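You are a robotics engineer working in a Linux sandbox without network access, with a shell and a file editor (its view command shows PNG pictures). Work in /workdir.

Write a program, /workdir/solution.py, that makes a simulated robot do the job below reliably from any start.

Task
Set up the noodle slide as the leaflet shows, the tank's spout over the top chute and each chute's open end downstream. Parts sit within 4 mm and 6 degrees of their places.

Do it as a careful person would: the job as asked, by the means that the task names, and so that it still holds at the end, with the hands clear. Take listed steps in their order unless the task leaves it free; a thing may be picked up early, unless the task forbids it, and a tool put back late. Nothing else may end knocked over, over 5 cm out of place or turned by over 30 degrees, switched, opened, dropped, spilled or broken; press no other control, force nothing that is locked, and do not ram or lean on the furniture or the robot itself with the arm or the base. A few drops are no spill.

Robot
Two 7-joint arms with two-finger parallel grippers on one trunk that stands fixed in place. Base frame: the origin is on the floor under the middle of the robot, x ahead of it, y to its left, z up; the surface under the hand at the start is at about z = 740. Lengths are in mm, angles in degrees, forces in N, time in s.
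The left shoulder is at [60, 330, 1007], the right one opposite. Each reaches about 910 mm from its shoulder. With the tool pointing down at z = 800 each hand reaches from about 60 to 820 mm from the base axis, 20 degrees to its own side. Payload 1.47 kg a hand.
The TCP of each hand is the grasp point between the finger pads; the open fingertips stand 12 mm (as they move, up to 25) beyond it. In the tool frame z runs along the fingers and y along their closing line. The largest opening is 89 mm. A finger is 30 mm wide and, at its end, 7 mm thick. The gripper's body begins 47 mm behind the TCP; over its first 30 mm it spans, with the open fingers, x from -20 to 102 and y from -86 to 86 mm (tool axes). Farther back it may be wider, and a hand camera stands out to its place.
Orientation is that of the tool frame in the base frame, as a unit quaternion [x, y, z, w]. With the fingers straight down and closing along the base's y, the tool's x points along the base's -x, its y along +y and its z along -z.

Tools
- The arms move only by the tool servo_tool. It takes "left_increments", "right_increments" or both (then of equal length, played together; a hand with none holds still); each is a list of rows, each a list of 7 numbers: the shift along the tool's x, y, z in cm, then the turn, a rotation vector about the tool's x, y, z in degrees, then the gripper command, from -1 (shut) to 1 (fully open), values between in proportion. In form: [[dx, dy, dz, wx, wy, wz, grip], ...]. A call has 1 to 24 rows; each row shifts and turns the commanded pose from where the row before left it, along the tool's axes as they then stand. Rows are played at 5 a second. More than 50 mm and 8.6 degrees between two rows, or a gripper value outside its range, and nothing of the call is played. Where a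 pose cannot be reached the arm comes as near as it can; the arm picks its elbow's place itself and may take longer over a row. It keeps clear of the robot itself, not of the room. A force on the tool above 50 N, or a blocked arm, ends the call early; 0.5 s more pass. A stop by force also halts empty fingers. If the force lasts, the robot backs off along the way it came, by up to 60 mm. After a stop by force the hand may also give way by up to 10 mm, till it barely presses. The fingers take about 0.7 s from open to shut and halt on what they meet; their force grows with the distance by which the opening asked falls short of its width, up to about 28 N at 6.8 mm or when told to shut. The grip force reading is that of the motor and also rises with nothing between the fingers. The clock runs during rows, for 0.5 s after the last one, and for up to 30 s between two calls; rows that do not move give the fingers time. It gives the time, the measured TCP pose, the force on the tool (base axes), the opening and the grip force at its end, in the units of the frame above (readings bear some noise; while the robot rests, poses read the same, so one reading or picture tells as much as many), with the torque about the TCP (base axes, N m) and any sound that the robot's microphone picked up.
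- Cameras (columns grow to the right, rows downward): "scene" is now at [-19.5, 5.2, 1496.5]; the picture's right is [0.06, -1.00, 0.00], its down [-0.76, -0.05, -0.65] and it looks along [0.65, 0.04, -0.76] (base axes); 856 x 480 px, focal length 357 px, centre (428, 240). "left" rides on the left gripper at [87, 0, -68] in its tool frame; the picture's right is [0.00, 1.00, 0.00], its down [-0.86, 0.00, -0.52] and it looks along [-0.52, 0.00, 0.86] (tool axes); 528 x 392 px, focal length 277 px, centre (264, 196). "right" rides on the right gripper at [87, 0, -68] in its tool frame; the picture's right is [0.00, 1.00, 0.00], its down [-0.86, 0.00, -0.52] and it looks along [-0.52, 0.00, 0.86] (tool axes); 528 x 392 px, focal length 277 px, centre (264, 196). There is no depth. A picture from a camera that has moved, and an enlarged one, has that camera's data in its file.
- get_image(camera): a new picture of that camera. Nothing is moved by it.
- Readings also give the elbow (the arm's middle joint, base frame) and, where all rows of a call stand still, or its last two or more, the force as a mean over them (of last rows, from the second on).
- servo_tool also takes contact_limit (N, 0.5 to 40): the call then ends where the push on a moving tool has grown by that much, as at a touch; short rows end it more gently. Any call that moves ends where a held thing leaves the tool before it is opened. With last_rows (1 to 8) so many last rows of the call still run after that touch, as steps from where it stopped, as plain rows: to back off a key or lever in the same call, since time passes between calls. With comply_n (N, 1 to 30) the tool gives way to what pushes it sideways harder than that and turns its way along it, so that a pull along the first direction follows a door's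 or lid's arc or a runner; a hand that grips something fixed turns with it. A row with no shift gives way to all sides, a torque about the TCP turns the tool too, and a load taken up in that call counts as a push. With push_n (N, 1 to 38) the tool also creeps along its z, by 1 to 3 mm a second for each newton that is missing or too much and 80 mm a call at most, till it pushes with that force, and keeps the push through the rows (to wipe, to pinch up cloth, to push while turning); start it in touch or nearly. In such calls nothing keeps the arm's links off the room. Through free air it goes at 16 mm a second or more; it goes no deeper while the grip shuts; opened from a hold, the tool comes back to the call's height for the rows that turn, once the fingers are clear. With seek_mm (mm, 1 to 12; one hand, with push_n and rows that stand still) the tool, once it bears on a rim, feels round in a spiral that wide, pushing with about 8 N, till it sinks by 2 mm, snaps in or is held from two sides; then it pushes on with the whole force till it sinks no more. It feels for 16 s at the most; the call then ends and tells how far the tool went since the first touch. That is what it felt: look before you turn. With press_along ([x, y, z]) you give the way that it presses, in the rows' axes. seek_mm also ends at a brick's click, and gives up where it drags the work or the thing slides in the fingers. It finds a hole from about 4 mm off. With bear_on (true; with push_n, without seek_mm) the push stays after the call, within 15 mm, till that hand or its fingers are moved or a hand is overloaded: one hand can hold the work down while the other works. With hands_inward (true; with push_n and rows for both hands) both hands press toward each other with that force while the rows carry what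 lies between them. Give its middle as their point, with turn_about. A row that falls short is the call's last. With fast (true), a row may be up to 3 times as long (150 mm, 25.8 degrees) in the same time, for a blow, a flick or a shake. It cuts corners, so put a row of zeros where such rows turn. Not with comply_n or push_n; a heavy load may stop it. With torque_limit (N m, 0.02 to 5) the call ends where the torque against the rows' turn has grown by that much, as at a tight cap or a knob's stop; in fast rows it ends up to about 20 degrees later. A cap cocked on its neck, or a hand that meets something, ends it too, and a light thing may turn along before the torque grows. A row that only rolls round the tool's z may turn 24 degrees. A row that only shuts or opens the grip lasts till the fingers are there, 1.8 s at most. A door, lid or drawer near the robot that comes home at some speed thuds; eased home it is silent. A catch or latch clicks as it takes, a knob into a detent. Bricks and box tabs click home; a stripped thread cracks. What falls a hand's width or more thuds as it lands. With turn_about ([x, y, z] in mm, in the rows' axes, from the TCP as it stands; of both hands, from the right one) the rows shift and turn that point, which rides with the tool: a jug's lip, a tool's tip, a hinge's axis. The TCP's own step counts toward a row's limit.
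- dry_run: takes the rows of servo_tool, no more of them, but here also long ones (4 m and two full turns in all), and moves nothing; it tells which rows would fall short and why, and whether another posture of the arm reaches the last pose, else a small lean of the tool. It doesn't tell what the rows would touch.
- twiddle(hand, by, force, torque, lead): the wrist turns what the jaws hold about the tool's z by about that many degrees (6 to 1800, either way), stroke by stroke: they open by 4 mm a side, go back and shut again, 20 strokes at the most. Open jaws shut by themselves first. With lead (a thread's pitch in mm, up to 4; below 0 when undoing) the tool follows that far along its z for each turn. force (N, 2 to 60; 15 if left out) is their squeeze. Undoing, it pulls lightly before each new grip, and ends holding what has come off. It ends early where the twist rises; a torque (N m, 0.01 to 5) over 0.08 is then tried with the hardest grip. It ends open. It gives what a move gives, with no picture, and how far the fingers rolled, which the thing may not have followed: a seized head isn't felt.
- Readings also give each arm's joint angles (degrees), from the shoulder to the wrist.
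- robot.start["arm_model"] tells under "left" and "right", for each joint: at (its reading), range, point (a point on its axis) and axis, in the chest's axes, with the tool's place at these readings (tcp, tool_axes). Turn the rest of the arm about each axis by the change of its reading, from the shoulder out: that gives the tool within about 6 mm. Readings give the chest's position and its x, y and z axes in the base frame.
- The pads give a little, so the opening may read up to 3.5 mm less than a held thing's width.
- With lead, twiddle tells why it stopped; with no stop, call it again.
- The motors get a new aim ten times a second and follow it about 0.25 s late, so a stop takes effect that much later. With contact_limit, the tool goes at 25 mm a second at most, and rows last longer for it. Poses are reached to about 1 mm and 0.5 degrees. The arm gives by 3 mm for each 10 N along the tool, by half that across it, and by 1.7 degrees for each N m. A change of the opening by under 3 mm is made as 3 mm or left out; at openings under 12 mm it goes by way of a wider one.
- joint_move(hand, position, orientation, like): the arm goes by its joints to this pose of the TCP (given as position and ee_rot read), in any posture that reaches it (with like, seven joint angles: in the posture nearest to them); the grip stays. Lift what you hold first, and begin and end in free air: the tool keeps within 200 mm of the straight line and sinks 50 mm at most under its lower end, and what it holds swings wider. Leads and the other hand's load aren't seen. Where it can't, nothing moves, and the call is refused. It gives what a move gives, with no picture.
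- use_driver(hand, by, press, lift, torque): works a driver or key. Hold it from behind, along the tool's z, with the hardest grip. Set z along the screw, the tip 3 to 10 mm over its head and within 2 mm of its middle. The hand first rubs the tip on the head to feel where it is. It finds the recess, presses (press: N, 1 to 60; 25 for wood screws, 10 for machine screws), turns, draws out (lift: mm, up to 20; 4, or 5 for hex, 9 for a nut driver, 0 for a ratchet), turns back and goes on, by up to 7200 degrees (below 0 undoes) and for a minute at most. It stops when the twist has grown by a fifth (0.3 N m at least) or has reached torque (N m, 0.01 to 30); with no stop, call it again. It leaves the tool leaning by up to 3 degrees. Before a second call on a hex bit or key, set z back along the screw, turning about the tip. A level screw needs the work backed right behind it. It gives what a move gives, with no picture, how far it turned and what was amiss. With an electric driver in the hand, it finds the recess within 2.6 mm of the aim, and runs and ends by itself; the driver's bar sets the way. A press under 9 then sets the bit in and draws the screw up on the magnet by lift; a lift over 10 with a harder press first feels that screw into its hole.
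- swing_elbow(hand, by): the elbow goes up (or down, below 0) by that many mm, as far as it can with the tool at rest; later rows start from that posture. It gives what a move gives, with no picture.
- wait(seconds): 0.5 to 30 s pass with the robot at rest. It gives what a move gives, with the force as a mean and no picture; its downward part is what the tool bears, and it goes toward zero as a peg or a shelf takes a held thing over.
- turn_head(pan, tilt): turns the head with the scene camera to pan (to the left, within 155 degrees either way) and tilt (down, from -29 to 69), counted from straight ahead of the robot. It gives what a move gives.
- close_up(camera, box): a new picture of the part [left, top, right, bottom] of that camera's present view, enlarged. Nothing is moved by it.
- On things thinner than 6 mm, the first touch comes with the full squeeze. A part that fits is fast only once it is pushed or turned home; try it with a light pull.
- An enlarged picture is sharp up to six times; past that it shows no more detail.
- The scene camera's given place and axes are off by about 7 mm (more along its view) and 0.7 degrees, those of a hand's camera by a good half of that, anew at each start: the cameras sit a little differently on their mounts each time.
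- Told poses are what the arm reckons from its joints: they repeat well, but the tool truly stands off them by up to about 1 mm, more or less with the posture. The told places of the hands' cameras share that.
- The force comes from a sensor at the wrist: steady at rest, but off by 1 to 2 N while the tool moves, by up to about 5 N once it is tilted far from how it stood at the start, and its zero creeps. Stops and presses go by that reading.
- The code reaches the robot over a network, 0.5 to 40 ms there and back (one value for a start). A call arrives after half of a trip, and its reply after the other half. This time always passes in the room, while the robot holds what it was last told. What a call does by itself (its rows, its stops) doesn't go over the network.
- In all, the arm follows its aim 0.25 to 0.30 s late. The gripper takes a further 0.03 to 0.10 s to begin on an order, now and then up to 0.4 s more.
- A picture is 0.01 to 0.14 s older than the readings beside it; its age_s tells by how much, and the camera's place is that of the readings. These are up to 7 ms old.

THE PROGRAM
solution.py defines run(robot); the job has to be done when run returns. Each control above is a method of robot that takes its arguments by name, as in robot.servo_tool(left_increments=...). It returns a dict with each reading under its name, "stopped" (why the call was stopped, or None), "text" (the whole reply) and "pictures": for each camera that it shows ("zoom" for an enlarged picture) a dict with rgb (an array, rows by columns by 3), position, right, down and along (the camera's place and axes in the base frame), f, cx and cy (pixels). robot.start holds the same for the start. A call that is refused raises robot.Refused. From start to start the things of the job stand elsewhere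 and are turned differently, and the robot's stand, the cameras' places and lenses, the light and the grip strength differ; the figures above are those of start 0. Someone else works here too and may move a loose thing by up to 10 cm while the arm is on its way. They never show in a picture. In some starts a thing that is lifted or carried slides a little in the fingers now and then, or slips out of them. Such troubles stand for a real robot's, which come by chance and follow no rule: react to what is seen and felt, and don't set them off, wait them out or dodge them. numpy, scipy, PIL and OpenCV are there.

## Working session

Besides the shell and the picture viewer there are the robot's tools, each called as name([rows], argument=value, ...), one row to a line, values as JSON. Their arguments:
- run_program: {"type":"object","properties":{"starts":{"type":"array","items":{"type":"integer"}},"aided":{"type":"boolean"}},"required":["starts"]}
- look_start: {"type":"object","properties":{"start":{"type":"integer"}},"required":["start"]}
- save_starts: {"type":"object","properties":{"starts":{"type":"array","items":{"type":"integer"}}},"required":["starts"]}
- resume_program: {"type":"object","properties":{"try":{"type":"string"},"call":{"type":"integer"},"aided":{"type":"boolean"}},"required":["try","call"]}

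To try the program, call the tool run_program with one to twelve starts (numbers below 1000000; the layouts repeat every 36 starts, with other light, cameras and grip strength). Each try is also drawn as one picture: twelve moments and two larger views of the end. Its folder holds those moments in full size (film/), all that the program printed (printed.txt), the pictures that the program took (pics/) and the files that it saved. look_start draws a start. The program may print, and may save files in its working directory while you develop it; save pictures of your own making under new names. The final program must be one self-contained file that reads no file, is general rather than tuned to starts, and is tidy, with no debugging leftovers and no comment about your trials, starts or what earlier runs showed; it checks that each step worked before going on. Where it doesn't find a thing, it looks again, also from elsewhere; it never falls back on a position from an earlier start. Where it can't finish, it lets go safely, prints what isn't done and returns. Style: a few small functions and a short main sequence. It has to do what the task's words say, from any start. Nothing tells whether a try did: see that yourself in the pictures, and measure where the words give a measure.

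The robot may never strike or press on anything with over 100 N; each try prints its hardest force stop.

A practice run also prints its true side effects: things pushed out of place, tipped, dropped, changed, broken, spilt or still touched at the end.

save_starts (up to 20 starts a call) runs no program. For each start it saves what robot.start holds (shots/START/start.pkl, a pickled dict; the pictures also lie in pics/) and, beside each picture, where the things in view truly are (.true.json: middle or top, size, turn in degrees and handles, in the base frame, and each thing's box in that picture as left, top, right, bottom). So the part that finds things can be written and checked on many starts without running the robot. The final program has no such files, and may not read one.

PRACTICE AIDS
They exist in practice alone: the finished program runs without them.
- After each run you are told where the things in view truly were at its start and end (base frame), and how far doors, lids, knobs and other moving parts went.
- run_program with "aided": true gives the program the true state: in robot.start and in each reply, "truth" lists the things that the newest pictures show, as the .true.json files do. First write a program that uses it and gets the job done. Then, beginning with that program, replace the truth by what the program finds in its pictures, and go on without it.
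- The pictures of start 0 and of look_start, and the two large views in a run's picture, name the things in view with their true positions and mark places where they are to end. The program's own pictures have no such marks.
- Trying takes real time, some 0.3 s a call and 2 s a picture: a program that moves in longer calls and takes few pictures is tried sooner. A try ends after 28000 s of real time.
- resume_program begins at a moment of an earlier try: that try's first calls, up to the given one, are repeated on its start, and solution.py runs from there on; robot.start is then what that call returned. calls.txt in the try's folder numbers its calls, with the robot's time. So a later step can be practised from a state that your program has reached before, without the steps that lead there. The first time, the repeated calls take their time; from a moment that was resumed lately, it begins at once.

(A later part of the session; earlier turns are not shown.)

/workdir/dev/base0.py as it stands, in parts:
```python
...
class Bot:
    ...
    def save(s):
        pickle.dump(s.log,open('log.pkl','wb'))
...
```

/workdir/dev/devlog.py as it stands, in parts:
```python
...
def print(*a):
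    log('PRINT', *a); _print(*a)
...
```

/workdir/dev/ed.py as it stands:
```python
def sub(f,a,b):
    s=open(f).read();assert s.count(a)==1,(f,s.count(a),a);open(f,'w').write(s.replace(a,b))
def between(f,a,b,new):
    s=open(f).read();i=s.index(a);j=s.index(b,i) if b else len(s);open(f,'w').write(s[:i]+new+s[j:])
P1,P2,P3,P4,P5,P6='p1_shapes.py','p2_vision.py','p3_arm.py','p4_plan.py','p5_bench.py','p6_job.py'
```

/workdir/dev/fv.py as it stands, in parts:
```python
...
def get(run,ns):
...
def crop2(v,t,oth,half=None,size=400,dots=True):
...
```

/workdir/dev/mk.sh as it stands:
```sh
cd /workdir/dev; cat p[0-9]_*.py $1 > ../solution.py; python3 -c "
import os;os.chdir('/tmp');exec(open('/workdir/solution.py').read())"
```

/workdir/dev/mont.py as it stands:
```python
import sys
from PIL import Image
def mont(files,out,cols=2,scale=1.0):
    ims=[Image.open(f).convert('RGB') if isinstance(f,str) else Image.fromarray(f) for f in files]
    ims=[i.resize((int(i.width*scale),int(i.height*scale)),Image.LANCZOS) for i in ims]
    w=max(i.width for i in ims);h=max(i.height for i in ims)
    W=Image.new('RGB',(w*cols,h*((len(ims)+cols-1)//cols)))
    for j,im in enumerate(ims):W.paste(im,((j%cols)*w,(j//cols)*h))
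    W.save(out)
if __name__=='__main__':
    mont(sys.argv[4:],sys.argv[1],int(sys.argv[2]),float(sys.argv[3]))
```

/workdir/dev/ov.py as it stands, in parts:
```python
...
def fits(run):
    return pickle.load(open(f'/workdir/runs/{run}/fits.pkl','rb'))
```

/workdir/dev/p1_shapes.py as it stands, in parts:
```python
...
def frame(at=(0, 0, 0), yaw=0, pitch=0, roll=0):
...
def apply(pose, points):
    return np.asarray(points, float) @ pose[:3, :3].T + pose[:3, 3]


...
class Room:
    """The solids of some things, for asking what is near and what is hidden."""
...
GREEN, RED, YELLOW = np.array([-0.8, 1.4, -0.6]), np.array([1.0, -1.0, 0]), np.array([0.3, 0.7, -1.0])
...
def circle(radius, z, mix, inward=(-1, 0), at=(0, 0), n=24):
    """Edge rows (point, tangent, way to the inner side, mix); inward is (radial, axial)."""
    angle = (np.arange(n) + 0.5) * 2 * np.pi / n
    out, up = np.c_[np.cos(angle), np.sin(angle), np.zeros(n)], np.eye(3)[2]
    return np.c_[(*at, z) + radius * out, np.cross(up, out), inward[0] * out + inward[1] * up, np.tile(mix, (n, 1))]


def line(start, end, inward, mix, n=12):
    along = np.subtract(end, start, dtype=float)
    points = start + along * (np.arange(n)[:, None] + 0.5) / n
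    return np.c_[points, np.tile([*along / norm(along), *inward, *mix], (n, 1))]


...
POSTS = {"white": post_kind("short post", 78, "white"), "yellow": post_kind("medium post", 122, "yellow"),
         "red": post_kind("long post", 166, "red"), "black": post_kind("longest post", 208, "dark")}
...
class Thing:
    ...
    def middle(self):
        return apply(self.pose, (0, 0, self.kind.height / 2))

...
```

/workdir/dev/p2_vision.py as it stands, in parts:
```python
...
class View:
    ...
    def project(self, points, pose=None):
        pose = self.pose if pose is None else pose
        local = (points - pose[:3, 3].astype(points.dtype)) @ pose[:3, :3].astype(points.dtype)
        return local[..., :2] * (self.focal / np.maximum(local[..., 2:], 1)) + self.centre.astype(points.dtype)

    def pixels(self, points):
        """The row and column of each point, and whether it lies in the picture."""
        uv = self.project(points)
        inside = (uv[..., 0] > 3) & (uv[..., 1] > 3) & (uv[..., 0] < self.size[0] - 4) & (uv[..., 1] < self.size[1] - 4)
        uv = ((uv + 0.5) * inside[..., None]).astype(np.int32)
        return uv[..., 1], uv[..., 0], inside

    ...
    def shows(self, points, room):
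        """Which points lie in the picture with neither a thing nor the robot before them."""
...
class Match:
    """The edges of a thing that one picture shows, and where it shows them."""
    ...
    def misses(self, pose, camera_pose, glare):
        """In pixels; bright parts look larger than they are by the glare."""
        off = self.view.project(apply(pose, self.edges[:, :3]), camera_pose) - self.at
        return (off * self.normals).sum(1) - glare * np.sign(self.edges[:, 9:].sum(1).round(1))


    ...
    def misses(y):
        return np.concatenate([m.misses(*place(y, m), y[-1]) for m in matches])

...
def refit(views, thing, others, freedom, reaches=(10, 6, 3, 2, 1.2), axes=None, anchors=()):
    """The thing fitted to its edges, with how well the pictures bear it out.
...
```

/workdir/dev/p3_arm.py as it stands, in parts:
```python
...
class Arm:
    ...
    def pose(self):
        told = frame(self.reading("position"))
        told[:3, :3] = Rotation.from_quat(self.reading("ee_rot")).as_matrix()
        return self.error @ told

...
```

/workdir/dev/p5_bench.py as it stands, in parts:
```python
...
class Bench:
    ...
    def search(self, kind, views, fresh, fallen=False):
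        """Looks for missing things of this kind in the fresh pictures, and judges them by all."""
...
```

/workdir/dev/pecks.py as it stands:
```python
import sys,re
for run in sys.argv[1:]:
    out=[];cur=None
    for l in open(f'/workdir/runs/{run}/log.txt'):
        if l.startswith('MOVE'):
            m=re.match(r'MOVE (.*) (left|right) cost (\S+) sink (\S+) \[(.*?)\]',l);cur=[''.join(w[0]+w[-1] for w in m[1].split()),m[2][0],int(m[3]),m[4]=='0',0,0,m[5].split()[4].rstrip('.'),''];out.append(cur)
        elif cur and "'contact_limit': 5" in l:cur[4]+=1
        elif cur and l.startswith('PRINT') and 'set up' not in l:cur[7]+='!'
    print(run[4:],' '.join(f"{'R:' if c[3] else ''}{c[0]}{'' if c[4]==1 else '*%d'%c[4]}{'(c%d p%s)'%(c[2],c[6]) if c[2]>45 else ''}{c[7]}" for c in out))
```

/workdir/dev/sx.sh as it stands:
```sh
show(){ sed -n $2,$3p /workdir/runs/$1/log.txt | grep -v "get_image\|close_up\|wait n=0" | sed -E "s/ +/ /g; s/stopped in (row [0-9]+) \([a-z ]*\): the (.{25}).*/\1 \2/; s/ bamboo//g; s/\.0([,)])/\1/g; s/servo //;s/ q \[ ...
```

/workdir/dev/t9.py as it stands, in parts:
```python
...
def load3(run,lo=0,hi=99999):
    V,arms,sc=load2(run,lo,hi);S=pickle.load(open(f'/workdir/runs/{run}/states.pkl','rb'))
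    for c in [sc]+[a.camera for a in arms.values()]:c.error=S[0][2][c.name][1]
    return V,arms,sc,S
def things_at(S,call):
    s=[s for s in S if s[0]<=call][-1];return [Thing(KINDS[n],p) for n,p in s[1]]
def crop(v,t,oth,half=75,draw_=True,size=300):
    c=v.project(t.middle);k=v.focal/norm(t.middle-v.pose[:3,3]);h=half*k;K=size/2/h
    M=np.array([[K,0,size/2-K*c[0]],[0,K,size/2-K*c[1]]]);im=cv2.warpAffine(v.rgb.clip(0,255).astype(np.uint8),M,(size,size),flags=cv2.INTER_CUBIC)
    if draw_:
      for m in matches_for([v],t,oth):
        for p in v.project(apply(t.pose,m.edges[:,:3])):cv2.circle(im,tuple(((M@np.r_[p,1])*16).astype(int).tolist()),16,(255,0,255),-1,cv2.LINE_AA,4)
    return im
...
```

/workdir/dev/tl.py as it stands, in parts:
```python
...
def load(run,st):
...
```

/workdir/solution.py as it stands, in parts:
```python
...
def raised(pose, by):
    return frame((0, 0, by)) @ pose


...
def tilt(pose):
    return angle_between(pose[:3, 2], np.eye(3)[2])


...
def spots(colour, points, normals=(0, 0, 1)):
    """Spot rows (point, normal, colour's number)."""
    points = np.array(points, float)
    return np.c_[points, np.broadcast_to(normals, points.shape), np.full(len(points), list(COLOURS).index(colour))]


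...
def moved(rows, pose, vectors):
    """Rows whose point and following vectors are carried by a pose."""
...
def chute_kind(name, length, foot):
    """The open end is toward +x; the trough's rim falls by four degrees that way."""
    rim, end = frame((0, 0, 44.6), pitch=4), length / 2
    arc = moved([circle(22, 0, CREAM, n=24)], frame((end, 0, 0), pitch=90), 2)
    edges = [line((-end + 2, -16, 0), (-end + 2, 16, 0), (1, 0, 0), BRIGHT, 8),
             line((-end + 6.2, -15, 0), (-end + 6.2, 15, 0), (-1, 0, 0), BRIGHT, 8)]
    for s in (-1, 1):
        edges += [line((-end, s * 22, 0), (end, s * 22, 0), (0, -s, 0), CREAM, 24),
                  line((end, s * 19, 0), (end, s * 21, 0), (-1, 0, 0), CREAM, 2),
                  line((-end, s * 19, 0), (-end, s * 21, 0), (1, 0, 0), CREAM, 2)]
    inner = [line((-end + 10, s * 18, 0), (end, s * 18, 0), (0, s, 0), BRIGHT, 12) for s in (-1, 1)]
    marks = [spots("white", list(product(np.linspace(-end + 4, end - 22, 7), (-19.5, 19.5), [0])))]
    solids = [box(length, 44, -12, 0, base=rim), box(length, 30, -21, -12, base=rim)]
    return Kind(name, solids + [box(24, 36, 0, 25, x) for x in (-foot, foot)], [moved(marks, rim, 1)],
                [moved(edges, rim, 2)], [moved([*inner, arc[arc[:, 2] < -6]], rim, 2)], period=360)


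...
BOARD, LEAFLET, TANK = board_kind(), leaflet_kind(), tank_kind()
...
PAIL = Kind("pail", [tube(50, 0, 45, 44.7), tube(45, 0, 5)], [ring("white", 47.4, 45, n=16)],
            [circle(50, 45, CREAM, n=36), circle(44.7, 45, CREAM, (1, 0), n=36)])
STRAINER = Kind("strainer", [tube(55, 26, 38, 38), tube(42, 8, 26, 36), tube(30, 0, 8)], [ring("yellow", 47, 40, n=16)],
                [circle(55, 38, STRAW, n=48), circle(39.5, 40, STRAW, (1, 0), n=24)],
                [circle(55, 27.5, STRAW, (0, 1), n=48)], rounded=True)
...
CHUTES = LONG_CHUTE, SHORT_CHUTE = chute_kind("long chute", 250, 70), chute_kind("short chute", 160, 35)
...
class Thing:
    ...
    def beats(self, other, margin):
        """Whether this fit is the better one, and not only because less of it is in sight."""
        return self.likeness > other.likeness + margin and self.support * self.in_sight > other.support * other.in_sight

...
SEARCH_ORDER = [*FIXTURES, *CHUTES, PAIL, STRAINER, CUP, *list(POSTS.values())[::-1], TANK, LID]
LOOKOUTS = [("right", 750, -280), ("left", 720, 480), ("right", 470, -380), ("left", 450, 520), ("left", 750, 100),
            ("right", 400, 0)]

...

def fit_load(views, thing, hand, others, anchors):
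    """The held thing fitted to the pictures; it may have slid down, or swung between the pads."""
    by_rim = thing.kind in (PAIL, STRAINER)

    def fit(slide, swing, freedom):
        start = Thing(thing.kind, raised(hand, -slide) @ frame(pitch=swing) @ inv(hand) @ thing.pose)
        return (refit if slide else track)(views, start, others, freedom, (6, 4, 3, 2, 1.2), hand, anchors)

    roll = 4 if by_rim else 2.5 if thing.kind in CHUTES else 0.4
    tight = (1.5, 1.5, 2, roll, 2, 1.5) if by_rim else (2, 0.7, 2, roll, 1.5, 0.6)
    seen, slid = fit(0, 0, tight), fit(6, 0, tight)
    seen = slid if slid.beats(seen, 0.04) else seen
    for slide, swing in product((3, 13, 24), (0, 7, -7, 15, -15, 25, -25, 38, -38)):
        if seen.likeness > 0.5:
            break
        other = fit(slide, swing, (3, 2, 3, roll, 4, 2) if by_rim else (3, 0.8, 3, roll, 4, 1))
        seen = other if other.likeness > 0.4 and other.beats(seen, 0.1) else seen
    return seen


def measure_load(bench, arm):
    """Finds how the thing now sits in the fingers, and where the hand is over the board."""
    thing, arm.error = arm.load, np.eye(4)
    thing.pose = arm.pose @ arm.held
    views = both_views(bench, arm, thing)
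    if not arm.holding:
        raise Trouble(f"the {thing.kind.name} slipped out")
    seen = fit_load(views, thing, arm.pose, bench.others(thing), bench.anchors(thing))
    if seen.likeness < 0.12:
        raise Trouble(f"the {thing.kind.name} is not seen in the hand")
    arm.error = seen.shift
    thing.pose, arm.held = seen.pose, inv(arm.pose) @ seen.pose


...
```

View /workdir/runs/021_start26/film.png

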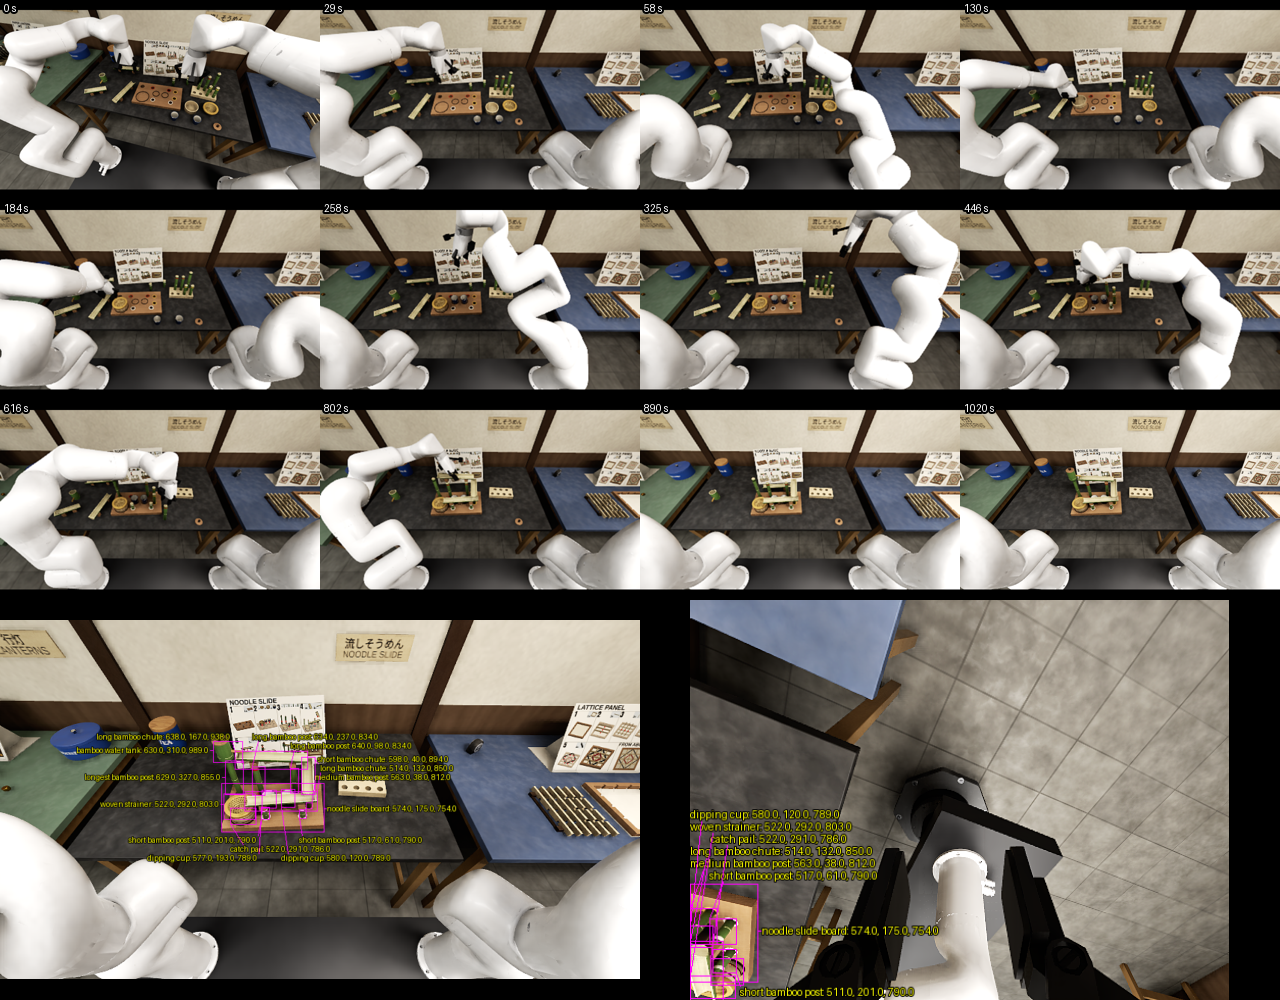

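```bash
cd /workdir/runs/021_start26; ls pics | grep "^6[2-6].*png" | tr '\n' ' '; python3 - <<'E'
from PIL import Image
import glob
def g(p): return Image.open(glob.glob('pics/'+p+'*.png')[0])
W=Image.new('RGB',(528+856+528,960))
W.paste(g('641_left'),(0,0));W.paste(g('642_zoom'),(528,0));W.paste(g('778_left'),(0,480));W.paste(g('779_zoom'),(528,480));W.paste(g('692_left'),(528+856,0));W.paste(g('785_left'),(528+856,480))
W.save('/workdir/pics/m.png')
E
```

```text
623_left.png 626_left.png 630_left.png 631_zoom.png 637_left.png 638_zoom.png 641_left.png 642_zoom.png 648_left.png 649_zoom.png 654_left.png 655_zoom.png 660_left.png 661_zoom.png 665_left.png 666_zoom.png 
```

View /workdir/pics/m.png

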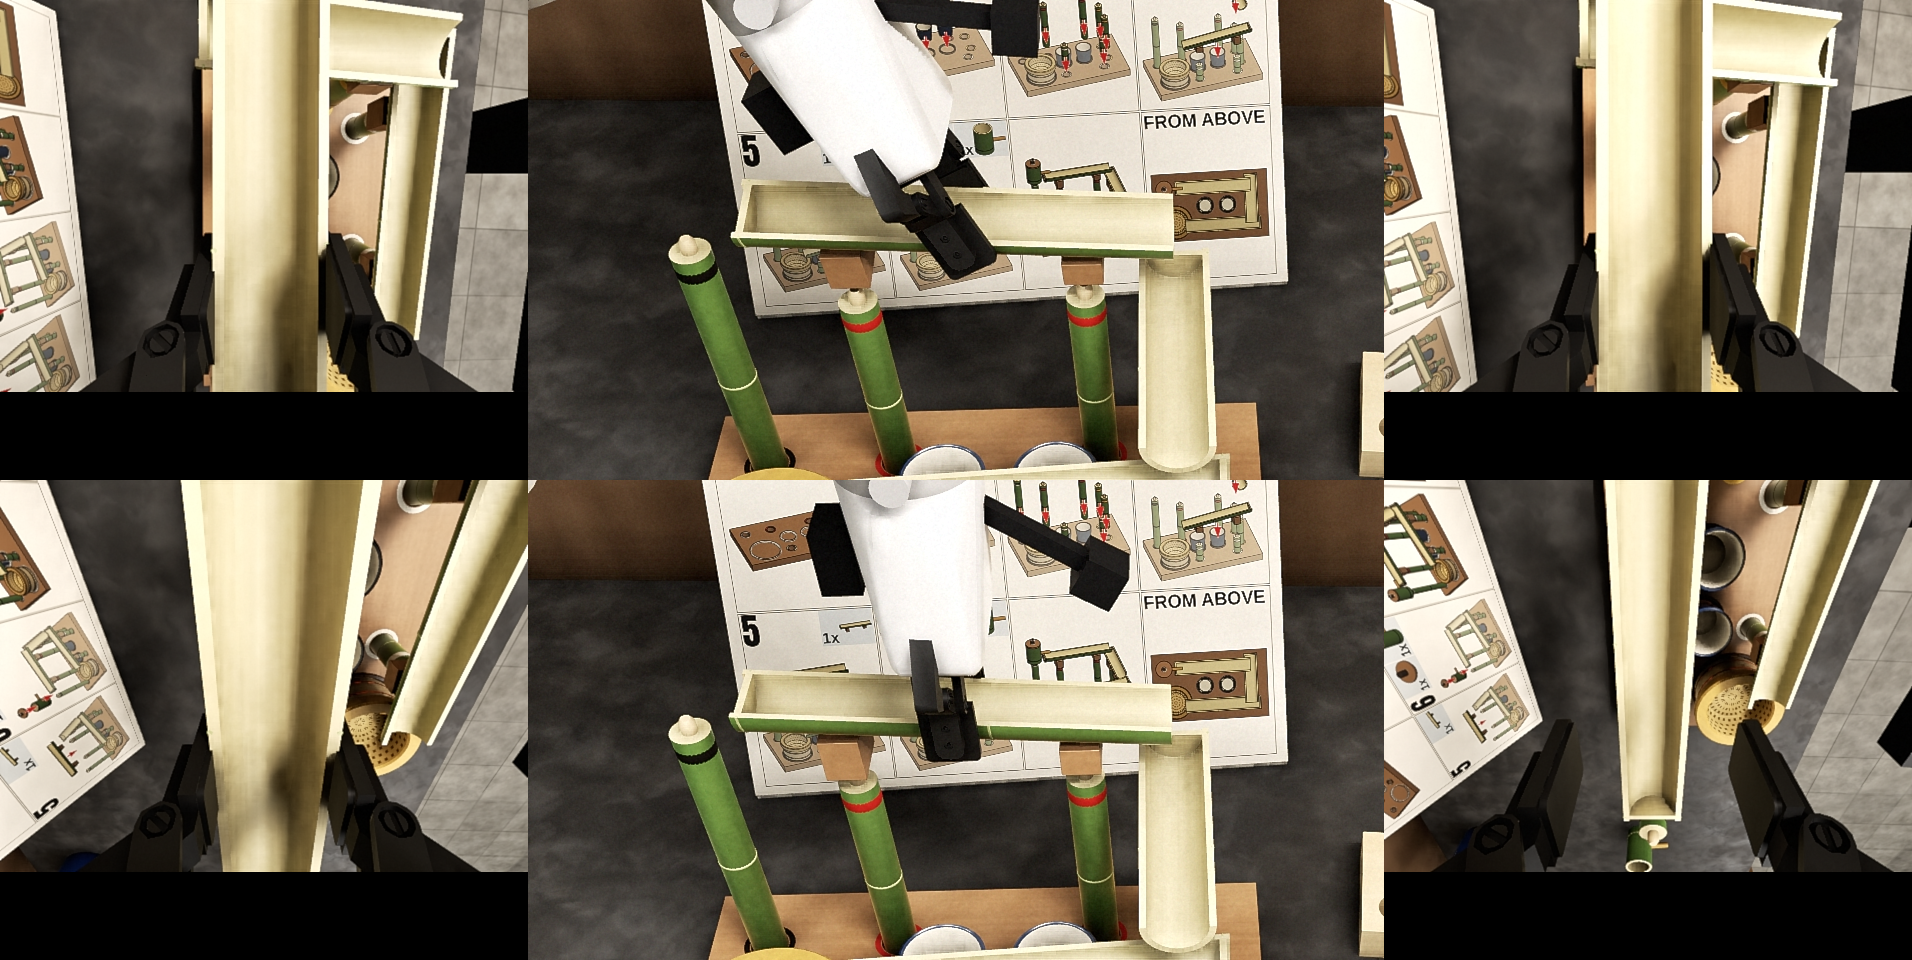

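```bash
cd /workdir/dev; sh mk.sh devlog.py
```

```text
(no output)
```

run_program(starts=[26,28], aided=true)

```text
start 26: the program ran to its end; ended at 843 s after 684 calls; force stops 0; side effects: none; picture: runs/022_start26/film.png
truly, at the start (base frame, mm): noodle slide board middle [574.0, 175.0, 754.0], turned -87.0 degrees; short bamboo post middle [732.0, 77.0, 784.0], turned -47.0 degrees; short bamboo post middle [773.0, -44.0, 784.0], turned -180.0 degrees; medium bamboo post middle [659.0, -210.0, 812.0], turned -94.0 degrees; medium bamboo post middle [656.0, -260.0, 812.0], turned -94.0 degrees; long bamboo post middle [716.0, -138.0, 834.0], turned -94.0 degrees; long bamboo post middle [712.0, -188.0, 834.0], turned -94.0 degrees; longest bamboo post middle [709.0, -238.0, 855.0], turned -94.0 degrees; long bamboo chute middle [531.0, 444.0, 766.0], turned -12.0 degrees; short bamboo chute middle [483.0, 680.0, 765.0], turned -58.0 degrees; long bamboo chute middle [808.0, 550.0, 766.0], turned 94.0 degrees; catch pail middle [509.0, -96.0, 762.0], turned -93.0 degrees; woven strainer middle [532.0, -236.0, 760.0], turned -73.0 degrees; dipping cup middle [409.0, -141.0, 765.0], turned 98.0 degrees; dipping cup middle [403.0, 14.0, 765.0], turned 174.0 degrees; bamboo water tank middle [617.0, 696.0, 775.0], turned -180.0 degrees
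truly, at the end (base frame, mm): noodle slide board middle [574.0, 175.0, 754.0], turned -87.0 degrees; short bamboo post middle [517.0, 62.0, 790.0], turned -59.0 degrees; short bamboo post middle [512.0, 202.0, 790.0], turned -117.0 degrees; medium bamboo post middle [564.0, 39.0, 812.0], turned -76.0 degrees; medium bamboo post middle [633.0, 43.0, 812.0], turned -136.0 degrees; long bamboo post middle [641.0, 98.0, 834.0], turned -114.0 degrees; long bamboo post middle [634.0, 237.0, 834.0], turned -46.0 degrees; longest bamboo post middle [629.0, 327.0, 855.0], turned -11.0 degrees; long bamboo chute middle [514.0, 132.0, 850.0], turned 92.0 degrees; short bamboo chute middle [598.0, 41.0, 894.0], turned -177.0 degrees; long bamboo chute middle [638.0, 168.0, 938.0], turned -87.0 degrees; catch pail middle [521.0, 290.0, 786.0], turned -45.0 degrees; woven strainer middle [521.0, 290.0, 803.0], turned -41.0 degrees; dipping cup middle [579.0, 120.0, 789.0], turned 131.0 degrees; dipping cup middle [576.0, 193.0, 789.0], turned -153.0 degrees; bamboo water tank middle [630.0, 309.0, 989.0], turned -88.0 degrees
The noodle slide is set up.

start 28: the program ran to its end; ended at 900 s after 700 calls; force stops 0; side effects: none; picture: runs/022_start28/film.png
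truly, at the start (base frame, mm): noodle slide board middle [531.0, 111.0, 754.0], turned 90.0 degrees; short bamboo post middle [467.0, -416.0, 784.0], turned -17.0 degrees; medium bamboo post middle [540.0, -311.0, 812.0], turned -88.0 degrees; medium bamboo post middle [542.0, -361.0, 812.0], turned -88.0 degrees; long bamboo post middle [589.0, -234.0, 834.0], turned -88.0 degrees; long bamboo post middle [591.0, -284.0, 834.0], turned -88.0 degrees; longest bamboo post middle [593.0, -334.0, 855.0], turned -88.0 degrees; long bamboo chute middle [561.0, 350.0, 766.0], turned -179.0 degrees; short bamboo chute middle [365.0, 581.0, 765.0], turned 30.0 degrees; long bamboo chute middle [642.0, 427.0, 766.0], turned 179.0 degrees; catch pail middle [415.0, -164.0, 762.0], turned -99.0 degrees; woven strainer middle [438.0, -324.0, 760.0], turned -89.0 degrees; dipping cup middle [308.0, -164.0, 765.0], turned 10.0 degrees; dipping cup middle [298.0, -252.0, 765.0], turned -92.0 degrees; bamboo water tank middle [382.0, 448.0, 775.0], turned 168.0 degrees; tank lid middle [316.0, -368.0, 754.0], turned -110.0 degrees
truly, at the end (base frame, mm): noodle slide board middle [531.0, 111.0, 754.0], turned 90.0 degrees; short bamboo post middle [592.0, 82.0, 790.0], turned -166.0 degrees; short bamboo post middle [592.0, 222.0, 790.0], turned 43.0 degrees; medium bamboo post middle [547.0, 246.0, 812.0], turned -43.0 degrees; medium bamboo post middle [477.0, 245.0, 812.0], turned 29.0 degrees; long bamboo post middle [469.0, 51.0, 834.0], turned -103.0 degrees; long bamboo post middle [468.0, 191.0, 834.0], turned -21.0 degrees; longest bamboo post middle [470.0, -40.0, 855.0], turned -58.0 degrees; long bamboo chute middle [592.0, 151.0, 850.0], turned -89.0 degrees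; short bamboo chute middle [512.0, 245.0, 894.0], turned 0.0 degrees; long bamboo chute middle [470.0, 121.0, 938.0], turned 90.0 degrees; catch pail middle [580.0, -6.0, 786.0], turned -100.0 degrees; woven strainer middle [581.0, -7.0, 803.0], turned -75.0 degrees; dipping cup middle [528.0, 94.0, 789.0], turned 55.0 degrees; dipping cup middle [529.0, 168.0, 789.0], turned -167.0 degrees; bamboo water tank middle [470.0, -23.0, 989.0], turned 90.0 degrees
no short post is to be found
the short chute is not where it was
stopped in row 4 (left hand): the held thing left the tool; the commanded pose is now the measured one
The noodle slide is set up.
```

```bash
cd /workdir/dev; python3 pecks.py 022_start26 022_start28; n=$(grep -n "MOVE long chute" ../runs/022_start26/log.txt | tail -1 | cut -d: -f1); sh sx.sh 022_start26 $n $((n+50)) | grep "MOVE\|FIT\| T \|contact" | cut -c1-180 | head -22; echo; python3 - <<'E'
import pickle
S=pickle.load(open('/workdir/runs/022_start28/states.pkl','rb'))
for s in (S[0],S[-1]): print(s[0],[(n,p[:2,3].round().tolist()) for n,p in s[1] if 'short post' in n or n in('leaflet','rack','tin')])
E
grep -n "MOVE short post\|PRINT" ../runs/022_start28/log.txt | cut -c1-150
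```

```text
start26 pl sr cp cp stpt mmpt mmpt lgpt stpt R:ltpt ltpt R:lgpt lgpt lgce stce lgce(c92 p25) tk ld(c61 p12)
start28 pl sr cp cp stpt ltpt lgpt mmpt mmpt lgpt! stpt lgce stce*0(c125 p25)! stce lgce*0! lgce tk ld
MOVE long chute left cost 92 sink 10.0 [ 16. 778. -221. 77. 25. -16.] [637.1 167.3 912. ] cpu 73
 FIT92 follow_thing long chute sup 0.98 n64 [1.] d [2.08 1.21 0.41 0. 0. 0.12] at [810. 550. 740.5] tilt 0.0 sh [0. 0. 0.]
 c572 t=725.2 n=8 l [808.7, 548.2, 786.5] F [-0.2, -0.2, -0.1] w 64.0 {'contact_limit': 6} 
 FIT93 follow_thing long chute sup 0.95 n39 [0.9] d [ 0.17 -0.16 -0.16 0. 0. 0.02] at [810.1 549.8 740.3] tilt 0.0 sh [0. 0. 0.]
 T [('long chute', (809, 551, 767), 86, 2)]
 T [('long chute', (809, 551, 798), 86, 2)]
 FIT94 measure_load long chute sup 0.59 n78 [0.6] d [ -1.07 1.18 1.08 -11.2 -2.24 1.88] at [819.4 547.9 770.8] tilt 9.0 sh [ 1.5 -0.1 0.7]
 T [('long chute', (789, 545, 1000), 86, 2)]
 T [('long chute', (640, 166, 1002), -88, 11)]
 T [('long chute', (639, 165, 963), -89, 11)]
 T [('long chute', (639, 166, 962), -89, 11)]
 FIT95 measure_load long chute sup 0.74 n119 [0.9] d [ 2.18 1.6 -0.64 7.16 0.74 4.35] at [640.9 164.8 935.8] tilt 8.2 sh [-0.4 0.1 0.9]
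 T [('long chute', (640, 168, 954), -88, 3)]
 T [('long chute', (639, 169, 954), -88, 2)]
 T [('long chute', (639, 168, 955), -88, 3)]
 T [('long chute', (639, 169, 954), -88, 3)]
 FIT96 measure_load long chute sup 0.81 n121 [0.9] d [ 0.44 0.49 -1.25 2.17 -0.09 1.49] at [639.3 168.1 927.8] tilt 2.5 sh [-0.2 0.3 0. ]
 T [('long chute', (638, 167, 954), -88, 0)]
 T [('long chute', (639, 169, 954), -88, 0)]
 T [('long chute', (638, 168, 955), -87, 0)]

77 [('leaflet', [716.0, 66.0]), ('rack', [564.0, -285.0]), ('tin', [869.0, 637.0]), ('short post', [465.0, -415.0])]
657 [('leaflet', [716.0, 66.0]), ('rack', [564.0, -285.0]), ('tin', [869.0, 637.0]), ('short post', [592.0, 222.0]), ('short post', [592.0, 82.0])]
305:MOVE short post right cost 11 sink 18 [ -12.  411. -198.   -3.   25.    0.] [592.  221.5 746. ] cpu 65
657:PRINT no short post is to be found
671:MOVE short post right cost 27 sink 18 [  -1.  650. -197.    1.   -0.    0.] [592.4  81.5 746. ] cpu 79
794:PRINT the short chute is not where it was
872:PRINT stopped in row 4 (left hand): the held thing left the tool; the commanded pose is now the measured one
1051:PRINT The noodle slide is set up.
```

```bash
cd /workdir/dev; cat > t44.py <<'E'
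from t9 import *
run='022_start28'
V,arms,sc,S=load3(run,30,78)
T=things_at(S,77)
L=pickle.load(open(f'/workdir/runs/{run}/log.pkl','rb'))
print([t['centre'] for n,k,r in L[30:78] for t in r.get('truth',[]) if 'short bamboo post' in t['name'] and t['centre'][0]>600][:1])
p=Thing(POSTS['white'],frame((710,-319,740)))
ims=[]
for v in V:
    if v.pixels(p.middle[None])[2][0]:
        r=refit([v],p,T,(8,8,.3,0,0,0),(8,4,2,1.2))
        print(v.call,v.camera.name,r.support,r.in_sight,np.round(r.colours,2),round(r.certainty,2),r.pose[:3,3].round())
        ims.append(crop(v,r,T,110,size=420))
r=refit(V,p,T,(8,8,.3,0,0,0),(8,4,2,1.2));print('all',r.support,r.in_sight,r.colours,r.certainty)
mont(ims[:4],'/workdir/pics/m.png',4)
E
sh mk.sh; python3 t44.py
```

```text
[[712.0, -337.0, 784.0]]
31 right 0.0 0 [] 0.0 [ 710. -319.  740.]
40 scene 0.07894736842105263 76 [0.19 0.  ] 0.0 [ 710. -320.  740.]
41 scene 0.07894736842105263 76 [0.12 0.  ] 0.0 [ 710. -320.  740.]
46 right 0.07216494845360824 97 [0.33] 0.01 [ 707. -319.  740.]
59 right 0.0 0 [] 0.0 [ 710. -319.  740.]
all 0.06159420289855073 276 [np.float32(0.21082886), np.float32(0.0)] 0.0
```

View /workdir/pics/m.png

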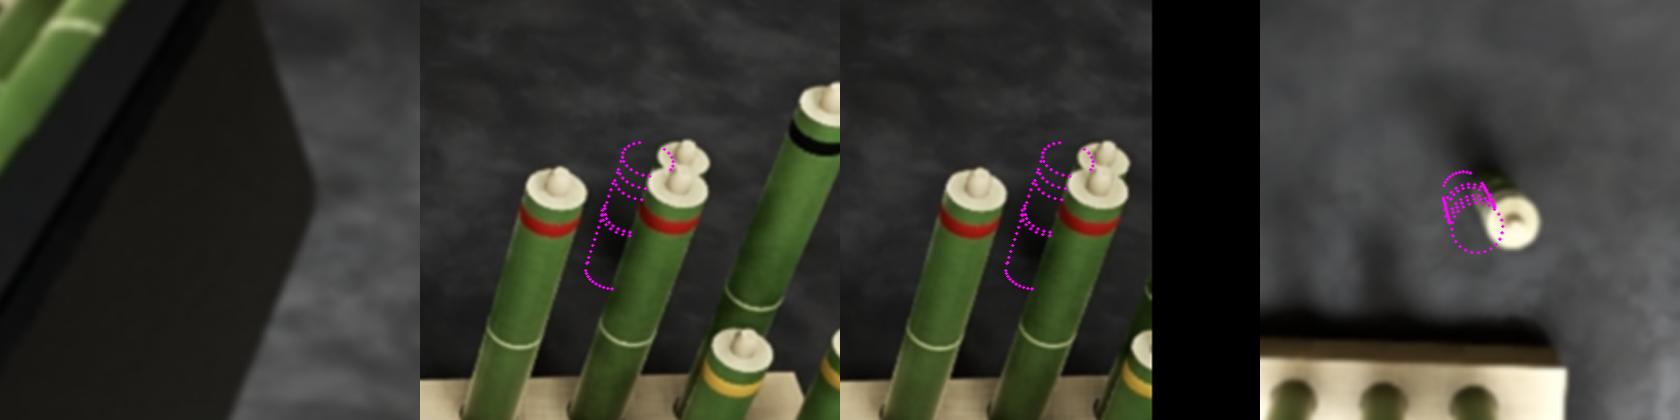

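```bash
cd /workdir/dev; cat > t45.py <<'E'
"chute feet: residuals of candidate edges in well-fitted head close-ups"
from fv import *
import collections
def feet(foot):
    E={}
    for x in (-foot,foot):
        for s in (-1,1):
            E.setdefault('bottom y',[]).append(line((x-10,s*18,0),(x+10,s*18,0),(0,0,1),RED,6))
            for e in (-1,1):
                E.setdefault('side x',[]).append(line((x+e*12,s*18,2),(x+e*12,s*18,18),(-e,0,0),RED,5))
            E.setdefault('bottom x',[]).append(line((x+s*12,-16,0),(x+s*12,16,0),(0,0,1),RED,6))
            for e in (-1,1):
                E.setdefault('side y',[]).append(line((x+e*12,s*18,2),(x+e*12,s*18,18),(0,-s,0),RED,5))
    return {k:np.vstack(v) for k,v in E.items()}
R=collections.defaultdict(list);ims=[]
for run in ['022_start26','022_start28','019_start21','019_start76','019_start79','019_start73']:
    F=pickle.load(open(f'/workdir/runs/{run}/fits.pkl','rb'))
    ns=[i for i,f in enumerate(F) if 'chute' in f['kind'] and f['who']=='measure_load' and f['likeness']>.78]
    for f,vs,t0,t,oth in get(run,ns):
        v=vs[1];room=Room([t,*oth])
        im=crop2(v,t,oth,size=600,dots=False)
        P=v.project(apply(t.pose,t.kind.skin));P=np.clip(P,0,v.size);c=(P.min(0)+P.max(0))/2;h=max((P.max(0)-P.min(0)).max()/2*1.2,20);K=300/h
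        for k,E in feet(70 if t.kind is LONG_CHUTE else 35).items():
            E=E[v.shows(apply(t.pose,E[:,:3]),room)]
            if len(E)<3:continue
            m=Match(v,t,E);m.search(t.pose,v.pose,3);d=m.misses(t.pose,v.pose,0)/m.scale
            R[k]+=list(d[m.found])
            for p in v.project(apply(t.pose,E[:,:3])):cv2.circle(im,tuple(((K*(p-c)+300)*16).astype(int).tolist()),20,(0,255,255),-1,cv2.LINE_AA,4)
        ims.append(im)
for k,d in R.items():print(k,len(d),np.percentile(d,[10,25,50,75,90]).round(1))
mont(ims[::max(len(ims)//6,1)][:6],'/workdir/pics/m.png',3)
E
python3 t45.py
```

```text
bottom y 427 [-0.7 -0.6 -0.4 -0.2 -0.1]
side x 633 [-0.5 -0.3  0.1  0.5  1.1]
bottom x 234 [-0.9 -0.6 -0.3 -0.1  0.2]
side y 383 [-0.5 -0.4 -0.1  0.2  0.7]
```

View /workdir/pics/m.png

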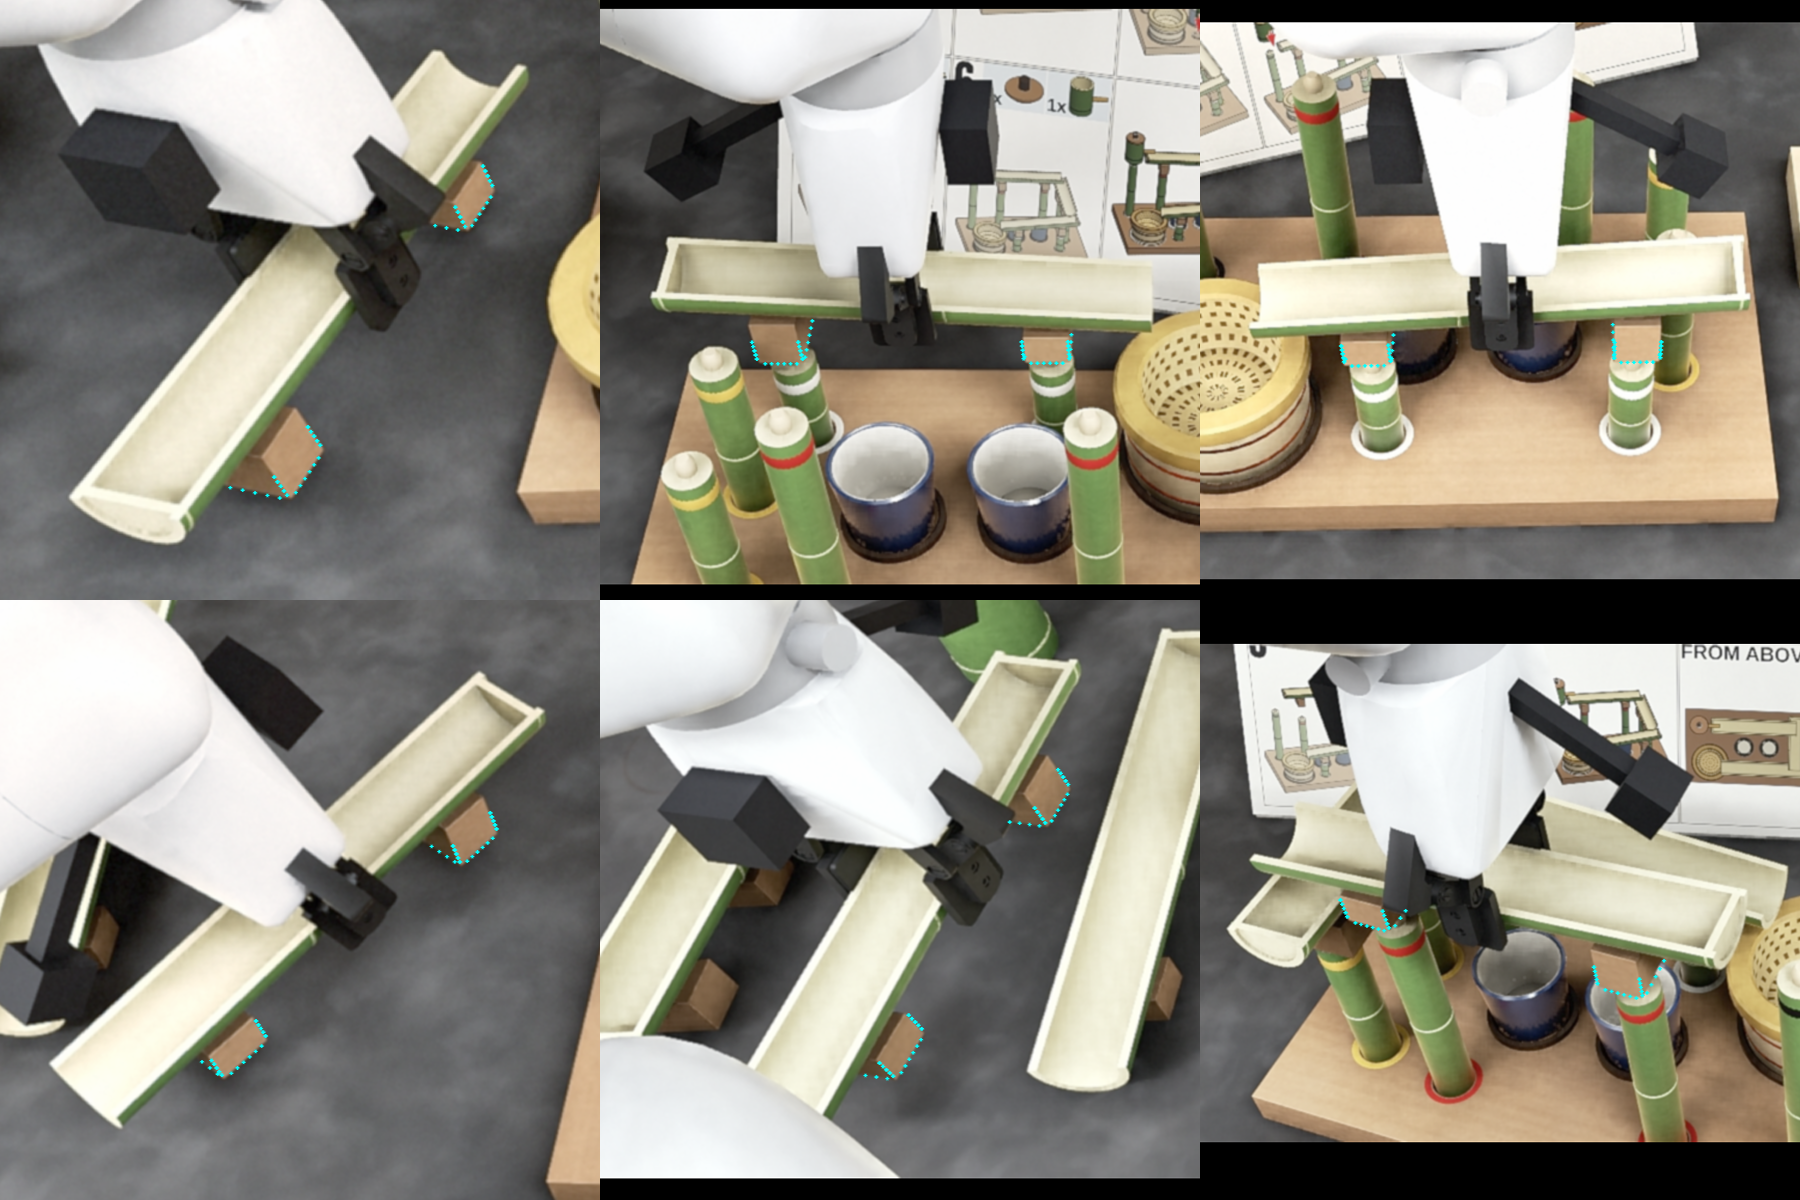

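```bash
cd /workdir/dev; cp ../solution.py /tmp/old_sol.py; python3 - <<'E'
from ed import *
sub(P1,'''    marks = [spots("white", list(product(np.linspace(-end + 4''','''    soles = [line((x - 10, y, 0), (x + 10, y, 0), (0, 0, 1), RED, 8) for x in (-foot, foot) for y in (-18, 18)]
    soles += [line((x + dx, -16, 0), (x + dx, 16, 0), (0, 0, 1), RED, 5) for x in (-foot, foot) for dx in (-12, 12)]
    marks = [spots("white", list(product(np.linspace(-end + 4''')
sub(P1,"[moved([*inner, arc[arc[:, 2] < -6]], rim, 2)], period=360)","[moved([*inner, arc[arc[:, 2] < -6]], rim, 2), *soles], period=360)")
between(P6,"def fit_load(","def measure_load(",'''def fit_load(views, thing, hand, others, anchors):
    """The held thing fitted to the pictures; it may have slid down, or swung or rolled between the pads."""
    by_rim, chute = thing.kind in (PAIL, STRAINER), thing.kind in CHUTES
    axes = frame(hand[:3, 3] - thing.pose[:3, 3]) @ thing.pose if chute else hand

    def fit(freedom, slide=0, swing=0, roll=0):
        start = Thing(thing.kind, raised(axes, -slide) @ frame(pitch=swing, roll=roll) @ inv(axes) @ thing.pose)
        return (refit if slide or roll else track)(views, start, others, freedom, (6, 4, 3, 2, 1.2), axes, anchors)

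    play = 4 if by_rim or chute else 0.4
    tight = (1.5, 1.5, 2, play, 2, 1.5) if by_rim else (2, 0.7, 2, play, 1.5, 0.6)
    seen = fit(tight)
    for other in [fit(tight, slide=6), *(fit(tight, roll=roll) for roll in (-10, 10) if chute)]:
        seen = other if other.beats(seen, 0.04) else seen
    for slide, swing in product((3, 13, 24), (0, 7, -7, 15, -15, 25, -25, 38, -38)):
        if seen.likeness > 0.5:
            break
        other = fit((3, 2, 3, play, 4, 2) if by_rim else (3, 0.8, 3, play, 4, 1), slide, swing)
        seen = other if other.likeness > 0.4 and other.beats(seen, 0.1) else seen
    return seen


''')
sub(P5,'''LOOKOUTS = [("right", 750, -280), ("left", 720, 480), ("right", 470, -380), ("left", 450, 520), ("left", 750, 100),
            ("right", 400, 0)]''','''LOOKOUTS = [("right", 750, -280), ("right", 680, -500), ("left", 720, 480), ("right", 470, -380), ("left", 450, 520),
            ("left", 750, 100), ("right", 400, 0)]''')
E
sh mk.sh; head -5 tl.py; cat > t46.py <<'E'
"held chutes: fit from the logged start and from mis-rolled ones"
from fv import *
out=[]
for run in ['022_start26','022_start28','019_start21','019_start76','019_start79','019_start73','016_start16','016_start36']:
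    F=pickle.load(open(f'/workdir/runs/{run}/fits.pkl','rb'))
    first={}
    for i,f in enumerate(F):
        if 'chute' in f['kind'] and f['who']=='measure_load':first.setdefault(f['call'],i)
    for f,vs,t0,t,oth in get(run,list(first.values())):
        hand=vs[0].told@inv(frame((87,0,-68))@np.block([[np.c_[(0,1,0),(-.854,0,-.52),(-.52,0,.854)],np.zeros((3,1))],[np.array([[0,0,0,1]])]]))
        tr=min((x for x in vs[1].truth if 'chute' in x['name']),key=lambda x:norm(np.array(x['centre'])-t.middle))
        an=[o for o in oth if o.kind is BOARD or (o.kind in POSTS.values() and norm(o.middle-t.middle)<160 and 743<o.pose[2,3]<750)]
        ax=frame(hand[:3,3]-t0.pose[:3,3])@t0.pose
        rs=[fit_load(vs,Thing(t0.kind,ax@frame(roll=r)@inv(ax)@t0.pose),hand,oth,an) for r in (0,-8,8)]
        spread=max(norm((r.pose-rs[0].pose)[:2,3]) for r in rs)
        out.append((abs(tilt(rs[0].pose)-tr['tilt']),max(abs(tilt(r.pose)-tr['tilt']) for r in rs),spread,rs[0].likeness,t.pose[2,3]>800))
        if out[-1][1]>3:print(run,f['call'],'true tilt',tr['tilt'],[round(float(tilt(r.pose)),1) for r in rs],[round(float(r.likeness),2) for r in rs],'z%.0f'%t.pose[2,3])
o=np.array(out)
for name,m in(('over seat',o[:,4]>0),('at pick-up',o[:,4]==0)):
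    print(name,m.sum(),'tilt err',np.percentile(o[m,0],[50,90,100]).round(1),'misrolled',np.percentile(o[m,1],[50,90,100]).round(1),'foot spread',np.percentile(o[m,2],[50,90,100]).round(1),'likeness',np.percentile(o[m,3],[0,10,50]).round(2))
E
echo NEW; python3 t46.py | tail -12; cp ../solution.py /tmp/new_sol.py; cp /tmp/old_sol.py ../solution.py; echo OLD; python3 t46.py | tail -2; cp /tmp/new_sol.py ../solution.py
```

```text
"test helpers"
import pickle,json,glob,time,sys
import numpy as np,cv2
np.set_printoptions(precision=2,suppress=True,linewidth=170)
from mont import mont
NEW
over seat 49 tilt err [0.5 1.1 1.3] misrolled [0.7 1.2 2.7] foot spread [0.1 0.8 2.2] likeness [0.74 0.78 0.86]
at pick-up 24 tilt err [0.7 0.9 1.2] misrolled [0.8 1.  2.4] foot spread [0.1 0.2 1. ] likeness [0.78 0.81 0.85]
OLD
over seat 49 tilt err [0.5 1.1 1.3] misrolled [0.7 1.2 2.7] foot spread [0.1 0.8 2.2] likeness [0.74 0.78 0.86]
at pick-up 24 tilt err [0.7 0.9 1.2] misrolled [0.8 1.  2.4] foot spread [0.1 0.2 1. ] likeness [0.78 0.81 0.85]
```

```bash
cd /workdir/dev; grep -n "exec" tl.py; sed 's#^out=\[\]#exec(open("/tmp/old_sol.py").read());KINDS.update({k.name:k for k in SEARCH_ORDER});import fv as _fv;_fv.__dict__.update({k:v for k,v in globals().items() if k in ("Thing","View","Camera")})\nout=[]#' t46.py > t46old.py; python3 t46old.py | tail -2
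```

```text
6:for f in sorted(glob.glob('/workdir/dev/p[0-9]_*.py')):exec(compile(open(f).read(),f,'exec'),globals())
over seat 49 tilt err [0.4 0.9 3. ] misrolled [0.7 2.2 8. ] foot spread [0.3 1.6 8.6] likeness [0.72 0.76 0.85]
at pick-up 24 tilt err [0.4 0.9 7. ] misrolled [ 0.6  2.  11.1] foot spread [ 0.3  1.5 15.9] likeness [0.58 0.79 0.87]
```

```bash
cd /workdir/dev; grep -n "soles" p1_shapes.py | cut -c1-110; grep -n -A1 "^LOOKOUTS" p5_bench.py; awk 'length>120{print FILENAME": "FNR}' p[0-9]_*.py; sh mk.sh devlog.py; wc -l ../solution.py
```

```text
277:    soles = [line((x - 10, y, 0), (x + 10, y, 0), (0, 0, 1), RED, 8) for x in (-foot, foot) for y in (-18,
278:    soles += [line((x + dx, -16, 0), (x + dx, 16, 0), (0, 0, 1), RED, 5) for x in (-foot, foot) for dx in 
282:                [moved(edges, rim, 2)], [moved([*inner, arc[arc[:, 2] < -6]], rim, 2), *soles], period=360
7:LOOKOUTS = [("right", 750, -280), ("right", 680, -500), ("left", 720, 480), ("right", 470, -380), ("left", 450, 520),
8-            ("left", 750, 100), ("right", 400, 0)]
1589 ../solution.py
```

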